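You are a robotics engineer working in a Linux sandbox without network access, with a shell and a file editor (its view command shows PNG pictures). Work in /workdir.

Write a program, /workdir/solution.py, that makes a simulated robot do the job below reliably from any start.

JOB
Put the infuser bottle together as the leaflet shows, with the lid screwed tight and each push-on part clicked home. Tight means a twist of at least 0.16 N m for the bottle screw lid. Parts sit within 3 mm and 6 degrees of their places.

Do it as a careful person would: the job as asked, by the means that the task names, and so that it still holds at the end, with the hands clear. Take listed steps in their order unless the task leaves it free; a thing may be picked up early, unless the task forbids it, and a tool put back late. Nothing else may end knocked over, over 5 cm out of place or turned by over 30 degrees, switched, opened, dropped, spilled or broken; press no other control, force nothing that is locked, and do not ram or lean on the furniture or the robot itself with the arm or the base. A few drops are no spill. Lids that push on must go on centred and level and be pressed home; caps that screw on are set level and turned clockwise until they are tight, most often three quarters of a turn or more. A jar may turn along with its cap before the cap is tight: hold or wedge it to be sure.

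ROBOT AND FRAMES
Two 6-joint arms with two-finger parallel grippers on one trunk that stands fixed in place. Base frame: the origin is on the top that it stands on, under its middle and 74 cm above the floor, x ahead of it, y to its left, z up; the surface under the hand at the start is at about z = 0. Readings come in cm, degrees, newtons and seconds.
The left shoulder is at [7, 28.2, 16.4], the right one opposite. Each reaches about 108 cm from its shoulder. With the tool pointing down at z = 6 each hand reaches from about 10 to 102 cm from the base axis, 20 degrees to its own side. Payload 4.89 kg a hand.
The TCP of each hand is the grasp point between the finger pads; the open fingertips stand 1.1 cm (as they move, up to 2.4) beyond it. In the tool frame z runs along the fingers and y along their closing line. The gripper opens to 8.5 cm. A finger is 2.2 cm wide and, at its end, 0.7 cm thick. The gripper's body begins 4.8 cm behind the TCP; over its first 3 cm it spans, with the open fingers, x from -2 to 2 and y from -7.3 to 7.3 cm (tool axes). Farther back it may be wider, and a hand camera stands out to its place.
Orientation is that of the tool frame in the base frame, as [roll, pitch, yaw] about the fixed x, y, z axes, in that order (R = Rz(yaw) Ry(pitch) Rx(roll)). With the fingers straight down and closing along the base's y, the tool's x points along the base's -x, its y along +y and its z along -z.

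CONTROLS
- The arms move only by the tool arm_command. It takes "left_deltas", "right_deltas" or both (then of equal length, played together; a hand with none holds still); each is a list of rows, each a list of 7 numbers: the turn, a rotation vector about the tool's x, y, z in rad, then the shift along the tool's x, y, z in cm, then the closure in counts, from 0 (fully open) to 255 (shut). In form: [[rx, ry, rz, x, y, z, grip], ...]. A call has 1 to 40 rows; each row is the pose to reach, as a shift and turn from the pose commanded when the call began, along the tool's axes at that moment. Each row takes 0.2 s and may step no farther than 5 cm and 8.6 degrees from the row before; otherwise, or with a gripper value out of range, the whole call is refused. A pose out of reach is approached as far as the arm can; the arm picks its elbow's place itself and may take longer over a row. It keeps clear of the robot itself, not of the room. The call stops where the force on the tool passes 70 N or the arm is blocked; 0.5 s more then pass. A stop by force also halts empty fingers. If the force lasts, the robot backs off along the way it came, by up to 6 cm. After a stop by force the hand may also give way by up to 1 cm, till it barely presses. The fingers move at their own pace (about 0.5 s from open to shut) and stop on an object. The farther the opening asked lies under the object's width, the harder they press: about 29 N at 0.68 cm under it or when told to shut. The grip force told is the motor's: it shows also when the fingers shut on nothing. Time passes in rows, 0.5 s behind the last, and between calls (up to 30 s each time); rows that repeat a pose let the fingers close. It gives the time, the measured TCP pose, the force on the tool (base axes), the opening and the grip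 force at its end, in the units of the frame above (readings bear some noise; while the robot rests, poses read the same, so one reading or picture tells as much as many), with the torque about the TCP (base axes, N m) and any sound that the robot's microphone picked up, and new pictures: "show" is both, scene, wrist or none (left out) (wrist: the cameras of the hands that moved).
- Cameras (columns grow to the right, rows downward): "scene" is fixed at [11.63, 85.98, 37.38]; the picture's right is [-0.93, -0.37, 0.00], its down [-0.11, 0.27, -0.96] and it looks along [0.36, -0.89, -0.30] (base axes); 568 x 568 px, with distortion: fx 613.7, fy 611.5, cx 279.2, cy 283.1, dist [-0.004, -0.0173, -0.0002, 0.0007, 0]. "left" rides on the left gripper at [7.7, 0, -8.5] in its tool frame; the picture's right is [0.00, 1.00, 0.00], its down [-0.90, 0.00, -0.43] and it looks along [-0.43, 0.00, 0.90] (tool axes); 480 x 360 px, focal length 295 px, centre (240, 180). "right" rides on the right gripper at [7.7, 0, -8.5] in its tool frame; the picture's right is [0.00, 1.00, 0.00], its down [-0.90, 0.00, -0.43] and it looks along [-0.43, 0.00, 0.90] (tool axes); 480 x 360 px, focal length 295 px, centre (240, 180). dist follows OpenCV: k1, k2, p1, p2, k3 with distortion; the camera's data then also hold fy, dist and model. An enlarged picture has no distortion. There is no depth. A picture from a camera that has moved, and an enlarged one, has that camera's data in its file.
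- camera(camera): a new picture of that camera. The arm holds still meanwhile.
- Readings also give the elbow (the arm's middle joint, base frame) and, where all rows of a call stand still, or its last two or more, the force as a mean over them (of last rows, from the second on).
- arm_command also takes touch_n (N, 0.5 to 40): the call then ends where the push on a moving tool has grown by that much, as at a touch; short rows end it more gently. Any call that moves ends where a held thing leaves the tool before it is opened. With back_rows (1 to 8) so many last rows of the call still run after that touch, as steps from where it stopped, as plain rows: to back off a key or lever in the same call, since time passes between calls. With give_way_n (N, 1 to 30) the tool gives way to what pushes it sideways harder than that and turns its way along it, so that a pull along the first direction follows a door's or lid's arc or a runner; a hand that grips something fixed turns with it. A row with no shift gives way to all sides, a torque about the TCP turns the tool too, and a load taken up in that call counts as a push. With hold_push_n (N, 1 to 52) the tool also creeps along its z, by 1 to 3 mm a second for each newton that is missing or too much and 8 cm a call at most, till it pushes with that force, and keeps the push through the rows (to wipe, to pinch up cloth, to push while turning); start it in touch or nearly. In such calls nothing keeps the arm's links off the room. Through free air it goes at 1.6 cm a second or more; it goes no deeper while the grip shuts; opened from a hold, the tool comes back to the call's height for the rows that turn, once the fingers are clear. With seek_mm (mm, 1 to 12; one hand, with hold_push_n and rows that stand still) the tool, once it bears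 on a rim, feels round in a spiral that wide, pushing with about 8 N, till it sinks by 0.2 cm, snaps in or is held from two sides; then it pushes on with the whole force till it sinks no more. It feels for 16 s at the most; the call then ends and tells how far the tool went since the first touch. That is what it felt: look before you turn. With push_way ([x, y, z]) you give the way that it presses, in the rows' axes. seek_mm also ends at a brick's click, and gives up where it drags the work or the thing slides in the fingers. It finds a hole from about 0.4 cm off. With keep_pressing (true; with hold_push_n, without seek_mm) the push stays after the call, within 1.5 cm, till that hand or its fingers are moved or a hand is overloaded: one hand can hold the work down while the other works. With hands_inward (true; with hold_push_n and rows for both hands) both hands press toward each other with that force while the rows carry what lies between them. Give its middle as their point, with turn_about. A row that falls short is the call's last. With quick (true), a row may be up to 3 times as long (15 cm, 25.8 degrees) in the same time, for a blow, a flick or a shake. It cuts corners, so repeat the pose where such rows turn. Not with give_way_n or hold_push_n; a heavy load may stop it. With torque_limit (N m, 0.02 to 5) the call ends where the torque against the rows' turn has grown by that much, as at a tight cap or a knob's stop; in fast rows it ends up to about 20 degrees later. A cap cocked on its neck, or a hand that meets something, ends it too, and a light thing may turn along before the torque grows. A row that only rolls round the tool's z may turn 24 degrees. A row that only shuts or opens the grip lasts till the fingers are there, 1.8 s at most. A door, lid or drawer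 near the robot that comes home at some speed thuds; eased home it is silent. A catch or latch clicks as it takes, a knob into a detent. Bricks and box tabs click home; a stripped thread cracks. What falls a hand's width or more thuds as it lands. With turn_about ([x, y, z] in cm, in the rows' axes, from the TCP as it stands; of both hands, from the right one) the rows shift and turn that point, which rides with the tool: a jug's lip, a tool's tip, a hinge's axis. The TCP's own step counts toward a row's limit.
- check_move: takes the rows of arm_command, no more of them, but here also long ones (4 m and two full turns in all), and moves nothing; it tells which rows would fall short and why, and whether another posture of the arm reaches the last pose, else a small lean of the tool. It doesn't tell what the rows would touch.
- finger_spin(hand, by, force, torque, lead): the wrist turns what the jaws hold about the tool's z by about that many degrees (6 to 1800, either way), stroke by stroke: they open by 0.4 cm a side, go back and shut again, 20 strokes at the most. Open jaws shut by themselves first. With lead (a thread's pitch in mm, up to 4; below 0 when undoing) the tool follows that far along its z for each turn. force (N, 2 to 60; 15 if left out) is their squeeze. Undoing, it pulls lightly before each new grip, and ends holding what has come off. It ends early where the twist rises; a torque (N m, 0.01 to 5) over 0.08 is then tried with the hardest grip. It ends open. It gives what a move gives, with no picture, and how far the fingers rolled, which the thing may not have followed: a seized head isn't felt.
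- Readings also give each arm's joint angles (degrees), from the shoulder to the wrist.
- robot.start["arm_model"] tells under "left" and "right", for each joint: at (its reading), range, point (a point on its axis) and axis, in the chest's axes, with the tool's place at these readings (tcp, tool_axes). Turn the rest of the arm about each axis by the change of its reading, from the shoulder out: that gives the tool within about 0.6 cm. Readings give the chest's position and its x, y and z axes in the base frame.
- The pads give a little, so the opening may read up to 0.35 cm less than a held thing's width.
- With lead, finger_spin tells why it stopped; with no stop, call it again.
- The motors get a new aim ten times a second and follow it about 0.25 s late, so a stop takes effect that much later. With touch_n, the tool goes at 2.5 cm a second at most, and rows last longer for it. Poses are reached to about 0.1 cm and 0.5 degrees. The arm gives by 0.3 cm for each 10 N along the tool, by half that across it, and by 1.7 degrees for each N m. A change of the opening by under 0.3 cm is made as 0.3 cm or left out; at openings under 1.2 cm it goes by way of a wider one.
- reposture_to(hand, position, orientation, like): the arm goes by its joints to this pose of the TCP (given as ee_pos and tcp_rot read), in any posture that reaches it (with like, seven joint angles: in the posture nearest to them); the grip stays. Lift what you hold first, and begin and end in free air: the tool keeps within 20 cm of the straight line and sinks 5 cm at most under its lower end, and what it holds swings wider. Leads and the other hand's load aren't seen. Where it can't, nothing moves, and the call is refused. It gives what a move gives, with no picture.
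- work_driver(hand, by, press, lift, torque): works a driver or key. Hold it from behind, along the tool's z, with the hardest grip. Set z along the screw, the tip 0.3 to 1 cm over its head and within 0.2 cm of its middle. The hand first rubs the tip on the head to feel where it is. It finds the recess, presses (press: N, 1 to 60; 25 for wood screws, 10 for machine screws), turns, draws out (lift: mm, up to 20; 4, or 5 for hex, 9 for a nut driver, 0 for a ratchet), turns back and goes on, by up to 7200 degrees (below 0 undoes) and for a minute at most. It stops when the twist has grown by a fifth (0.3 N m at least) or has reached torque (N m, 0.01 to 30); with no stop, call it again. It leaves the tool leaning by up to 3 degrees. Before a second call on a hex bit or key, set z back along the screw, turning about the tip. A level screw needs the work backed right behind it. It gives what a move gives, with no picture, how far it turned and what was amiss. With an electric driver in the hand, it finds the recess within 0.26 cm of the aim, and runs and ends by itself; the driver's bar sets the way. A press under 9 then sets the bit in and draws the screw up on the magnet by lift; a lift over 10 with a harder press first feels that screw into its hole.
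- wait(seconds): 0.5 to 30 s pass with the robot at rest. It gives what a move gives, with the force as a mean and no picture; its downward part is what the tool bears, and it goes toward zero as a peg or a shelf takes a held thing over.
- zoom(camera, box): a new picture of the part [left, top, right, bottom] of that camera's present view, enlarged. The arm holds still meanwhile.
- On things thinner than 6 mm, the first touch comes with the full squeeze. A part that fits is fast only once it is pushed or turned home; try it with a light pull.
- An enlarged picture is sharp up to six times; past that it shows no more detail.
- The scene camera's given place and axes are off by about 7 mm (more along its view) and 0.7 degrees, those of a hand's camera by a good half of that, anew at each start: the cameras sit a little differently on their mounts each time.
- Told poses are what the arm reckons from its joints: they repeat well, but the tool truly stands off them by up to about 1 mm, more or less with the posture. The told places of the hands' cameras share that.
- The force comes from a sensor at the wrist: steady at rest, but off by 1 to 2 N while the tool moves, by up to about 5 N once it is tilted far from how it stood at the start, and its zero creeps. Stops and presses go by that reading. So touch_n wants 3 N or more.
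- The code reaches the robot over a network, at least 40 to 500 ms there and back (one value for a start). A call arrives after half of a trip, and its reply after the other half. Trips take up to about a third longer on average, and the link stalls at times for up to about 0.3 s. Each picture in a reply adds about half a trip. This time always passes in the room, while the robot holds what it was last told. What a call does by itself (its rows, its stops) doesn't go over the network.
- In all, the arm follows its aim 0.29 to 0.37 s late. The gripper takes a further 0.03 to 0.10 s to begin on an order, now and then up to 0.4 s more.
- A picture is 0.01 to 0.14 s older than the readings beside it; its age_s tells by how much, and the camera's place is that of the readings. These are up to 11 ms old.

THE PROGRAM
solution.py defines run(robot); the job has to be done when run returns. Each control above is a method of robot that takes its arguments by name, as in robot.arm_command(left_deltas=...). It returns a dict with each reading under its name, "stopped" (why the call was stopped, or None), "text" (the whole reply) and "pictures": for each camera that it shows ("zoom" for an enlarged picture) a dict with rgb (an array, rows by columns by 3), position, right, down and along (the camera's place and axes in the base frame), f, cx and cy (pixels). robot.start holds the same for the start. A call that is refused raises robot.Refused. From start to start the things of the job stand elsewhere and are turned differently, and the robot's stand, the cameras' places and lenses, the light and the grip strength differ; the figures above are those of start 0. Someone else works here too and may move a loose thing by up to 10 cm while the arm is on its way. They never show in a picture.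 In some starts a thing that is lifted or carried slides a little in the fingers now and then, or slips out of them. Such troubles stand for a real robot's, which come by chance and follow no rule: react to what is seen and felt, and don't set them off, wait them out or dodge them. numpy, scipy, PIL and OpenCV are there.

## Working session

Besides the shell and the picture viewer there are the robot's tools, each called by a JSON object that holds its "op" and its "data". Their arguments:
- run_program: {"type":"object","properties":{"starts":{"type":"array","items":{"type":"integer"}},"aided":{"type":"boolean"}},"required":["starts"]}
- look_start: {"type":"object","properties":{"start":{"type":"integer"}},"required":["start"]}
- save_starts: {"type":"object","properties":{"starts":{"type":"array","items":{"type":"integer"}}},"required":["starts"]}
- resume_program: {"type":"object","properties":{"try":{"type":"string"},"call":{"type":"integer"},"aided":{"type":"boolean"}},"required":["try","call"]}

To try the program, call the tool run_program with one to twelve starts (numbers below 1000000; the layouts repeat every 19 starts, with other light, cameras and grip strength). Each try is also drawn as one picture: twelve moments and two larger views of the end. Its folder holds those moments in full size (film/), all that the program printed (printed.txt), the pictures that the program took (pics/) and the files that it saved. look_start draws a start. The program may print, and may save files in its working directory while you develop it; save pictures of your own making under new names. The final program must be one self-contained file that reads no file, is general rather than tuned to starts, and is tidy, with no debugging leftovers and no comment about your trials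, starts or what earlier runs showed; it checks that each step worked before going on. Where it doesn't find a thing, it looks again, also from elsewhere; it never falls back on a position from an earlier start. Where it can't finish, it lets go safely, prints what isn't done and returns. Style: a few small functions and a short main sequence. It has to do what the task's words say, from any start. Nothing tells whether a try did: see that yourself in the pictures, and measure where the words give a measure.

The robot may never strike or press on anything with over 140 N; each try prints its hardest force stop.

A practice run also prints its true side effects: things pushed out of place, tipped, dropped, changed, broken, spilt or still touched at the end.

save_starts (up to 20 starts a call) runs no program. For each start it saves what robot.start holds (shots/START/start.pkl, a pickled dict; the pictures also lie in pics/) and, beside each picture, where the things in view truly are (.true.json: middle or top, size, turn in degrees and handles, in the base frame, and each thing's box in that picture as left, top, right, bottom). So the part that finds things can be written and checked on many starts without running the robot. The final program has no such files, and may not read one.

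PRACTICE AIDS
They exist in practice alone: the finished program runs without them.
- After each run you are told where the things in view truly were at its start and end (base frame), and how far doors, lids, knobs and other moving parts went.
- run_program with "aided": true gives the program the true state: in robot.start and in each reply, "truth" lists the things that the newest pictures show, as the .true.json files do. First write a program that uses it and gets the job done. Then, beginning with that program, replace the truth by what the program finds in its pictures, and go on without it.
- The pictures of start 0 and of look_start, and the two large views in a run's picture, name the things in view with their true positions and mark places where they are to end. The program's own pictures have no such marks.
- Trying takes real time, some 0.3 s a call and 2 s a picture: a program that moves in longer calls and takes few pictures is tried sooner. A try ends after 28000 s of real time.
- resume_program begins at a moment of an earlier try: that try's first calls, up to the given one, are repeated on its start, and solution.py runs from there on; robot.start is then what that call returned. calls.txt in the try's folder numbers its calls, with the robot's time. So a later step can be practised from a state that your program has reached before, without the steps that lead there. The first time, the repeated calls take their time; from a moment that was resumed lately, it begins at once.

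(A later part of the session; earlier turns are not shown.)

```bash
cd /workdir && cat -n src/6_steps.py | sed -n 260,560p
```

```text
   260	    let_go(arm, *([1.3] if part is RING and arm.width < 3 else arm.width + np.array([-0.1, 0.3, 1.4])))
   261	    arm.back_off(min(part.height, 4) + 2)
   262	    if upright:
   263	        part.pose = Pose([*part.pose.middle[:2], BOARD_TOP + part.height / 2])
   264	    if part is LOOP:
   265	        part.yaw = handle_direction([arm.view(part.pose.middle, 6.5)])
   266	
   267	
   268	def let_go(arm, *openings):
   269	    arm.load = None
   270	    arm.grip(*openings)
   271	
   272	
   273	# ---------------------------------------------------------------- assembling
   274	
   275	HANDLE_YAW = -90
   276	
   277	
   278	def seat_of(step):
   279	    """The pose that the part has on the bottle."""
   280	    return Pose([*step.guide.pose.middle[:2], BOARD_TOP + step.seat + step.part.height / 2])
   281	
   282	
   283	def bottle_top(bench):
   284	    return max(part.at(part.height)[2] for part in bench.bottle)
   285	
   286	
   287	def locate_bottle(bench, guide, views):
   288	    """Moves the bottle to where the views show one of its parts; tells whether they do."""
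   289	    before, results = guide.pose, []
   290	    for doubt in (0.12, 0.4):
   291	        guide.pose = before
   292	        score = fit(guide, views, loosely(doubt, 0.05, 0)) and fit(guide, views, loosely(0.06, 0.05, 0))
   293	        results.append((score / doubt ** 0.2, score, guide.pose.middle - before.middle))
   294	    guide.pose, (_, score, shift) = before, max(results, key=lambda result: result[0])
   295	    for part in bench.bottle if score > 0.2 else []:
   296	        part.pose = Pose(part.pose.middle + shift * [1, 1, 0])
   297	    return score > 0.2
   298	
   299	
   300	def carry_over(bench, arm, step):
   301	    """Brings the held part over the bottle, upright and centred."""
   302	    part, seat, options = step.part, seat_of(step), []
   303	    lift = UP * (bottle_top(bench) + 2.2 - part.at(0, seat)[2])
   304	    for yaw in [HANDLE_YAW - part.yaw] if part is LOOP else range(-180, 180, 15):
   305	        p, R = placing(arm, seat, yaw)
   306	        joints = arm.inverse(p + lift, R)
   307	        if bench.clearance(arm, joints, arm.width) > 0.5:
   308	            options.append((abs(joints[5] - (-150 if part is LID else arm.joints[5])), p + lift, R))
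   309	    if not options:
   310	        raise Trouble(f'there is no room over the bottle for the {part.name}')
   311	    _, p, R = min(options, key=lambda option: option[0])
   312	    if not locate_bottle(bench, step.guide, bench.look_round(arm, step.guide, p, R, 2)):
   313	        raise Trouble('the bottle is not where it was')
   314	    view = check_load(arm)
   315	    if angle(-arm.R[:, 2], part.pose.axis) > step.lean:
   316	        raise Trouble(f'the {part.name} has turned in the fingers')
   317	    amiss = wrapped(HANDLE_YAW - handle_direction([view])) if part is LOOP else 0
   318	    p, R = placing(arm, seat_of(step), amiss if abs(amiss) < 20 else 0)
   319	    arm.go(p + lift - UP * 1.2, R)
   320	
   321	
   322	def lower(arm, step):
   323	    """Feels the held part down into its place, trying a little aside if it catches on an edge."""
   324	    start, R = arm.p, arm.R
   325	    end = placing(arm, seat_of(step))[0] + UP * (0.8 if step.part is LID else 0)
   326	    if step.rim:
   327	        end[2] = BOARD_TOP + step.rim + fingertip(arm.width)
   328	    for distance, yaw in [(0, 0), *product([0.08], range(0, 360, 90)), *product([0.16], range(30, 390, 60))]:
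   329	        target = end + distance * heading(yaw)
   330	        arm.go(np.array([*target[:2], arm.p[2]]), R)
   331	        arm.feel(target - UP * (0 if step.part is STICK else 0.15), 0.15)
   332	        if arm.p[2] < end[2] + 0.32:
   333	            return
   334	        arm.lift(0.9)
   335	    arm.go(start + UP, R)
   336	    raise Trouble(f'the {step.part.name} does not go in')
   337	
   338	
   339	def push(arm, forces):
   340	    """Presses harder and harder until something clicks."""
   341	    clicks = arm.clicks
   342	    for force in forces:
   343	        arm.stay(8, hold_push_n=force, push_way=(-arm.R[2]).tolist())
   344	        if arm.clicks > clicks:
   345	            return
   346	
   347	
   348	def press(arm, step):
   349	    """Presses on the part's top with the fingertips."""
   350	    top = step.part.at(step.part.height, seat_of(step)) + UP * fingertip(step.press)
   351	    R = swing(arm.R[:, 2], -UP) @ arm.R
   352	    arm.go(np.array([*arm.p[:2], max(top[2] + 1.5, arm.p[2] + 0.5)]), arm.R)
   353	    arm.grip(step.press)
   354	    arm.go(top + UP * 1.2, R)
   355	    arm.feel(top - UP * 0.3, 0.1)
   356	    push(arm, (14, 22, 30, 36))
   357	
   358	
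   359	def hold_bottle(bench, arm):
   360	    """Grips the bottle from the side, between the sleeve and the loop."""
   361	    p = BODY.at(9.1)
   362	    for yaw in (135, 125, 145, 155, 115):
   363	        R, arm.opening = pointing(180 - yaw * arm.sign, -84), 8.5
   364	        if bench.clearance(arm, arm.inverse(p, R), 8.5, bench.bottle) > 1 and bench.travel(arm, p - R[:, 2] * 8, R):
   365	            arm.steadying = True
   366	            if arm.feel(p, 0.4) < 0.3:
   367	                arm.grip(6.5, 5.8, 5.3, 4.0)
   368	                if abs(arm.width - 5.15) < 0.3:
   369	                    return
   370	            release_bottle(arm)
   371	    raise Trouble('the bottle could not be held')
   372	
   373	
   374	def release_bottle(arm):
   375	    arm.grip(5.0, 5.6, 8.5)
   376	    arm.back_off(8)
   377	    arm.steadying = False
   378	
   379	
   380	def twist(arm, degrees, step, **options):
   381	    """Turns the hand clockwise about the lid's axis."""
   382	    axis = LID.pose.middle
   383	    turns = [turn(-UP * a) for a in np.radians(np.linspace(0, degrees, int(abs(degrees) / step) + 2)[1:])]
   384	    return arm.follow([(axis + T @ (arm.p - axis), T @ arm.R) for T in turns], **options)
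   385	
   386	
   387	def screw_tight(arm, step):
   388	    """Turns the lid, a wrist's sweep at a time, until it takes 0.3 N m."""
   389	    for _ in range(6):
   390	        arm.stay(4, hold_push_n=6)
   391	        slack = arm.moment[2]
   392	        while arm.joints[5] < 160:
   393	            if twist(arm, min(120, 168 - arm.joints[5]), 8, hold_push_n=6, torque_limit=0.15):
   394	                while arm.joints[5] < 168 and arm.moment[2] - slack < 0.3:
   395	                    twist(arm, 4, 2, hold_push_n=6)
   396	            if arm.moment[2] - slack >= 0.3:
   397	                return
   398	        let_go(arm, 6.6)
   399	        twist(arm, -165 - arm.joints[5], 8)
   400	        arm.grip(*step.squeeze)
   401	        arm.hold(LID)
   402	    raise Trouble('the lid does not get tight')
   403	
   404	
   405	def is_seated(bench, arm, step):
   406	    """Looks whether the part sits in its place."""
   407	    part = step.part
   408	    part.pose = seat = seat_of(step)
   409	    above = np.array([*arm.p[:2], max(bottle_top(bench), part.at(part.height)[2]) + 5])
   410	    arm.go(above, arm.R)
   411	    arm.opening = 8.5
   412	    views = bench.look_round(arm, part, above, swing(arm.R[:, 2], -UP) @ arm.R, 1)
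   413	    score = fit(part, views, loosely(0.2, 0.2, 3))
   414	    miss = part.pose.middle - seat.middle
   415	    if part is LOOP:
   416	        part.yaw = handle_direction([arm.view(seat.middle, 6.5)])
   417	    return score > 0.15 and abs(miss[2]) < 0.25 and np.linalg.norm(miss) < 0.7 and part.pose.tilt < 5
   418	
   419	
   420	def mount(bench, step):
   421	    """Puts the part on the bottle, or else somewhere better to take it from; tells whether it is on."""
   422	    part, grasp = step.part, approach(bench, step)
   423	    arm, holder = grasp.arm, bench.other(grasp.arm)
   424	    pick(part, grasp)
   425	    if not grasp.usual:
   426	        put_down(bench, arm)
   427	        return False
   428	    if part is LID:
   429	        bench.park(arm)
   430	        hold_bottle(bench, holder)
   431	    carry_over(bench, arm, step)
   432	    clicks = arm.clicks
   433	    lower(arm, step)
   434	    if part is LID:
   435	        screw_tight(arm, step)
   436	    elif step.clicks and not step.rim and arm.clicks == clicks:
   437	        push(arm, (14, 22))
   438	    let_go(arm, *step.release)
   439	    if step.clicks and arm.clicks == clicks:
   440	        press(arm, step)
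   441	    if not is_seated(bench, arm, step) or step.clicks and arm.clicks == clicks:
   442	        raise Trouble(f'the {part.name} does not sit right')
   443	    if holder.steadying:
   444	        release_bottle(holder)
   445	    part.pose = Pose([*part.pose.middle[:2], seat_of(step).middle[2]])
   446	    bench.bottle.append(part)
   447	    return True
   448	
   449	
   450	def free_hands(bench):
   451	    for arm in bench.arms:
   452	        if arm.steadying:
   453	            release_bottle(arm)
   454	    for arm in bench.arms:
   455	        if arm.load:
   456	            put_down(bench, arm)
   457	
   458	
   459	def complete(bench, step):
   460	    """Keeps at a step, with a fresh look at the loose parts after each mishap."""
   461	    for _ in range(6):
   462	        try:
   463	            if mount(bench, step):
   464	                return
   465	        except Trouble as trouble:
   466	            print(trouble)
   467	            free_hands(bench)
   468	            views = bench.survey(NEAR_STATIONS)
   469	            for part in PARTS[len(bench.bottle):]:
   470	                identify(bench, part, views)
   471	    raise Trouble(f'the {step.part.name} could not be fitted')
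   472	
   473	
   474	def run(robot):
   475	    bench = Bench(robot)
   476	    take_stock(bench)
   477	    for step in STEPS:
   478	        complete(bench, step)
   479	    for arm in bench.arms:
   480	        bench.park(arm)
```

```bash
cd /workdir && cat dev/hooks.py dev/build.py dev/show.py dev/off.py dev/trace.txt dev/sub.py; ls start0 start0/pics; ls shots 2>/dev/null
```

```text
# ================================================================ practice hooks (not in the final program)
import pickle as _pk, time as _tm, traceback as _tb
np.set_printoptions(precision=2, suppress=True, linewidth=200)
_N = {'bottle boot':BOOT,'bottle body':BODY,'grip sleeve':SLEEVE,'carry loop':LOOP,'infuser basket':BASKET,'ice stick':STICK,'ice stick stopper':STOPPER,'strainer':STRAINER,'seal ring':RING,'bottle screw lid':LID,'drinking spout':SPOUT,'spout cap':CAP}
_T, _S, _REC = {}, dict(calls=0, clock=0, depth=0, bench=None, view=0), []
class _Robot:
    def __init__(s, r): s.r, s.start, s.Refused = r, r.start, r.Refused
    def __getattr__(s, name):
        def call(**kw):
            rep = getattr(s.r, name)(**kw)
            _S['calls'] += 1; _S['clock'] = rep.get('clock', _S['clock'])
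            if _S['calls'] > 1500 or _S['clock'] > 1700 or _tm.process_time() > 700: raise RuntimeError('watchdog')
            if name == 'zoom':
                for t in rep.get('truth') or []:
                    if t['name'] in _N: _T[_N[t['name']].name] = t
            if name == 'check_move':
                for k in rep:
                    if 'fall short' in k and rep[k]: _say('check:', rep[k][:40], '...', rep[k][rep[k].find('(') :][:110])
            if name == 'arm_command':
                side = 'left' if 'left_deltas' in kw else 'right'
                opts = {k: v for k, v in kw.items() if 'deltas' not in k}
                rows = kw[side + '_deltas']; still = len(rows) == 3 and np.abs(np.array(rows)[:, :6]).max() < 1e-6
                if still: opts['grip'] = round(8.5 * (1 - rows[0][6] / 255), 2); opts['gf'] = rep[side + '_grip_force']
                opts.pop('push_way', 0)
                if rep['stopped'] or rep.get('heard') or opts:
                    w = rep[side + '_width']
                    _say(' ', side[0], opts, 'p', np.array(rep[side + '_ee_pos']), 'tip %.2f' % (rep[side + '_ee_pos'][2] - fingertip(w)), 'w', w, 'F', rep[side + '_wrist_force'], 'Mz', rep[side + '_moment'][2], 'j6', rep[side + '_joint angles'][6], (rep['stopped'] or '')[:60], rep.get('heard') or '')
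            return rep
        return call
_LOG = open('log.txt', 'w')
def _say(*a): print('[%d %.0fs]' % (_S['calls'], _S['clock']) + ' ' * _S['depth'], *a, file=_LOG, flush=True)
def _err(part):
    t = _T.get(part.name)
    if not part.pose: return 'none'
    s = f'{part.pose.middle} tilt {part.pose.tilt:.1f}'
    if t:
        c = np.array(t['centre'], float)
        if part is LOOP: c = c - 1.5 * heading(t['yaw']) - [0, 0, .1]
        s += f" err {part.pose.middle - c} true tilt {t['tilt']}"
        if part is LOOP: s += f" yaw {part.yaw} true {t['yaw']}"
        elif part.pose.tilt > 20: s += f" az {azimuth(part.pose.axis):.0f} true yaw {t['yaw']}"
    return s
def _trace(name, quiet=False):
    f = globals()[name]
    def g(*a, **k):
        parts = [x.part if isinstance(x, Step) else x for x in a if isinstance(x, (Step, Part))] or [x.load for x in a if isinstance(x, Arm) and x.load]
        if not quiet: _say('>', name, *[p.name for p in parts], *[x.side for x in a if isinstance(x, Arm)])
        _S['depth'] += 1
        try: r = f(*a, **k)
        except Trouble as e:
            _S['depth'] -= 1; _say('!', name, e); raise
        _S['depth'] -= 1
        if quiet: _say('=', name, *[p.name + ' ' + _err(p) for p in parts[:1]], '->', (r.arm.side, r.style) if isinstance(r, Grasp) else '' if isinstance(r, View) else r)
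        return r
    globals()[name] = g
_fit0, _view0 = fit, Arm.view
def _view(arm, *a):
    v = _view0(arm, *a); v.n = _S['view']; _S['view'] += 1; v.truth = dict(_T); return v
Arm.view = _view
_init0 = View.__init__
def _init(s, arm, picture):
    _init0(s, arm, picture); s.pic = picture
View.__init__ = _init
def fit(part, views, doubt):
    import sys
    who = sys._getframe(1).f_code.co_name
    before = {p.name: (p.pose.middle, p.pose.axis) for p in PARTS if p.pose}
    r = _fit0(part, views, doubt)
    if who == 'recognise' and any(sys._getframe(k).f_code.co_name == 'look_again' for k in (3, 4)) and r > 0.15:
        _say('cand', part.name, 'score %.2f' % r, 'lik %.2f' % np.mean([likeness(part, part.pose, v, .3)[0] for v in views]), _err(part))
    if who not in ('recognise', 'fit_mount'):
        _say('fit', who, part.name, [v.n for v in views], 'score %.2f' % r, 'moved', part.pose.middle - before[part.name][0], _err(part))
    if True:
        for v in views:
            if not hasattr(v, 'kept'):
                v.kept = 1
                _REC.append(dict(n=v.n, who=who, part=part.name, poses=before, side=v.arm.side, p=v.p, R=v.R, w=float(v.width), eye=v.arm.eye, lens=v.arm.lens, truth=v.truth,
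                                 pic=dict(f=v.pic['f'], cx=v.pic['cx'], cy=v.pic['cy'], png=cv2.imencode('.png', v.pic['rgb'])[1])))
    return r
_hd0 = handle_direction
def handle_direction(views):
    r = _hd0(views); _say('handle', r, 'true', _T.get('carry loop', {}).get('yaw')); return r
for _n in TRACE.split(): _trace(_n)
for _n in QUIET.split(): _trace(_n, True)
_mount0, _stock0, _run0 = mount, take_stock, run
def _dump(bench):
    st = dict(poses={p.name: p.pose and (p.pose.middle, p.pose.axis) for p in PARTS}, bottle=[p.name for p in bench.bottle], yaw=LOOP.yaw, top=bench.top.__dict__,
              arms=[(a.eye, a.lens, a.opening) for a in bench.arms], start={k: bench.arms[0].robot.start[k] for k in ('arm_model',)}, f=bench.arms[0].f)
    _pk.dump(st, open('state_%d.pkl' % _S['calls'], 'wb'))
def mount(bench, step):
    _dump(bench)
    return _mount0(bench, step)
def take_stock(bench):
    if not RESUME:
        _stock0(bench)
        for a in bench.arms: _say('mount', a.side, a.eye)
        return
    st = _S['state']; byname = {p.name: p for p in PARTS}
    for n, q in st['poses'].items(): byname[n].pose = q and Pose(*q)
    LOOP.yaw = st.get('yaw', -90)
    bench.bottle = [byname[n] for n in st['bottle']]
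    bench.top = Worktop.__new__(Worktop); bench.top.__dict__.update(st['top'])
    for a, (a.eye, a.lens, a.opening) in ((a, x) for a, x in zip(bench.arms, st['arms'])): pass
    STEPS[:] = [s for s in STEPS if s.part not in bench.bottle]
def run(robot):
    r = _Robot(robot)
    if RESUME:
        st = _S['state'] = _pk.loads(bytes.fromhex(RESUME)); _S['calls'] = st['calls']
        z = np.zeros(3)
        r.start = {**robot.start, **st['start'], 'pictures': {s: dict(f=st['f'], position=z, right=z, down=z, along=z) for s in ('left', 'right')}}
    t = _tm.process_time()
    try: _run0(r)
    except Exception as e: _say(_tb.format_exc() if not isinstance(e, Trouble) else ''); print('EXC', repr(e))
    finally:
        _pk.dump(_REC, open('views.pkl', 'wb')); _say('END cpu %.0f' % (_tm.process_time() - t))
"""python dev/build.py [final | RUNDIR CALL] [extra.py]"""
import sys,glob,pickle,os
src=''.join(open(f).read() for f in sorted(glob.glob('/workdir/src/*.py')))
args=[a for a in sys.argv[1:] if not a.endswith('.py')]; extra=[a for a in sys.argv[1:] if a.endswith('.py')]
if args!=['final']:
    res=''
    if args:
        st=pickle.load(open(f'{args[0]}/state_{args[1]}.pkl','rb')); st['calls']=int(args[1]); res=pickle.dumps(st).hex()
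    src+=f'\nRESUME={res!r}\n'+open('/workdir/dev/trace.txt').read()+open('/workdir/dev/hooks.py').read()+''.join(open(e).read() for e in extra)
compile(src,'solution.py','exec')
open('/workdir/solution.py','w').write(src); print(len(src.splitlines()),'lines')
"""python dev/show.py RUN [tail] : compact digest of each try's log"""
import sys,glob,re
n=int(sys.argv[2]) if len(sys.argv)>2 else 6
for d in sorted(glob.glob(f'/workdir/runs/{sys.argv[1]}*'),key=lambda d:int(d.split('start')[1])):
    L=open(d+'/log.txt').read().splitlines(); done=[l.split('= mount ')[1].split(' [')[0] for l in L if '= mount' in l and l.endswith('True')]
    print('==',d.split('/')[-1],len(done),'done, last',done[-1:] ,L[-1])
    for l in L[:-1]:
        if '! mount' in l or '> search' in l: print('   *',l[:150])
    if len(done)<11:
        for l in [l for l in L[:-1] if l.strip()][-n:] if n else []: print('    ',l[:190])
import sys,pickle,glob,time,json
src=''.join(open(f).read() for f in sorted(glob.glob('/workdir/src/*.py')))
exec(compile(src,'src','exec'))
np.set_printoptions(precision=2,suppress=True,linewidth=200)
NAMES={'bottle boot':BOOT,'bottle body':BODY,'grip sleeve':SLEEVE,'carry loop':LOOP,'infuser basket':BASKET,'ice stick':STICK,'ice stick stopper':STOPPER,'strainer':STRAINER,'seal ring':RING,'bottle screw lid':LID,'drinking spout':SPOUT,'spout cap':CAP}
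class FakeArm:
    def __init__(s,side):
        s.side=side; s.eye=np.array([7.7,0,-8.42]); a=unit(np.array([-.43,0,.903])); s.lens=np.array([[0,1,0],np.cross(a,[0,1,0]),a]).T
def mkview(arm,d):
    arm.p,arm.R,arm.width=d['p'],d['R'],d['w']; v=View(arm,d['pic']); v.rgb=d['pic']['rgb']; v.tag=d['tag']; return v
def load(path):
    D=pickle.load(open(path,'rb')); arms={s:FakeArm(s) for s in('left','right')}
    return [mkview(arms[d['side']],d) for d in D['data']],D['truth'],arms
def draw(v,parts,k=1):
    im=cv2.resize(v.rgb[...,::-1],None,fx=k,fy=k,interpolation=cv2.INTER_CUBIC)
    for part in parts:
        P,_,w=edges(part,v)
        for u,ww in zip((v.project(P)+0.5)*k-0.5,w):
            x,y=int(round(u[0])),int(round(u[1])); im[y:y+1+(k>1),x:x+1+(k>1)]=(0,0,255) if ww>0.5 else (0,255,255)
    return im[::-1,::-1].copy()
def grid(ims,cols,path,sc=1):
    H=max(i.shape[0] for i in ims);W=max(i.shape[1] for i in ims)
    ims=[np.pad(i,((0,H-i.shape[0]),(0,W-i.shape[1]),(0,0))) for i in ims]
    while len(ims)%cols: ims.append(ims[0]*0)
    im=np.vstack([np.hstack(ims[k:k+cols]) for k in range(0,len(ims),cols)])
    cv2.imwrite(path,im if sc==1 else cv2.resize(im,None,fx=sc,fy=sc,interpolation=cv2.INTER_AREA))
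BYNAME={p.name:p for p in PARTS}
def recs(run):
    out={}
    for d in pickle.load(open(f'/workdir/runs/{run}/views.pkl','rb')):
        a=FakeArm(d['side']); a.eye,a.lens,a.p,a.R,a.width=d['eye'],d['lens'],d['p'],d['R'],d['w']
        pic=dict(d['pic'],rgb=cv2.imdecode(d['pic']['png'],1)); v=View(a,pic); v.rgb=pic['rgb']; v.d=d; v.part=BYNAME[d['part']]; v.who=d['who']; v.n=d['n']; out[d['n']]=v
    return out
def setposes(v):
    for p in PARTS: p.pose=Pose(*v.d['poses'][p.name]) if p.name in v.d['poses'] else None
class Rb:
    def check_move(s,**k): return {}
def fakebench(run,call):
    st=pickle.load(open(f'/workdir/runs/{run}/state_{call}.pkl','rb')); n=int(run.split('start')[1])%19
    r=Rb(); r.start=pickle.load(open(f'/workdir/shots/{n}/start.pkl','rb')); b=Bench(r)
    for k,q in st['poses'].items(): BYNAME[k].pose=q and Pose(*q)
    b.bottle=[BYNAME[k] for k in st['bottle']]; b.top=Worktop.__new__(Worktop); b.top.__dict__.update(st['top'])
    for a in b.arms:
        a.p,a.R=np.array([44,42.*a.sign,30]),pointing(0); a.joints=a.inverse(a.p,a.R)
    return b
TRACE='search approach pick put_down carry_over lower press hold_bottle screw_tight'
QUIET='identify plan_grasp is_seated mount check_load'
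def sub(p,*pairs):
    s=open(p).read()
    for a,b in pairs:
        assert s.count(a)==1,(p,a,s.count(a)); s=s.replace(a,b)
    open(p,'w').write(s)
start0:
pics

start0/pics:
000_left.json
000_left.png
000_right.json
000_right.png
000_scene.json
000_scene.png
0
1
10
11
12
13
14
15
16
17
18
2
3
4
5
6
7
8
9
```

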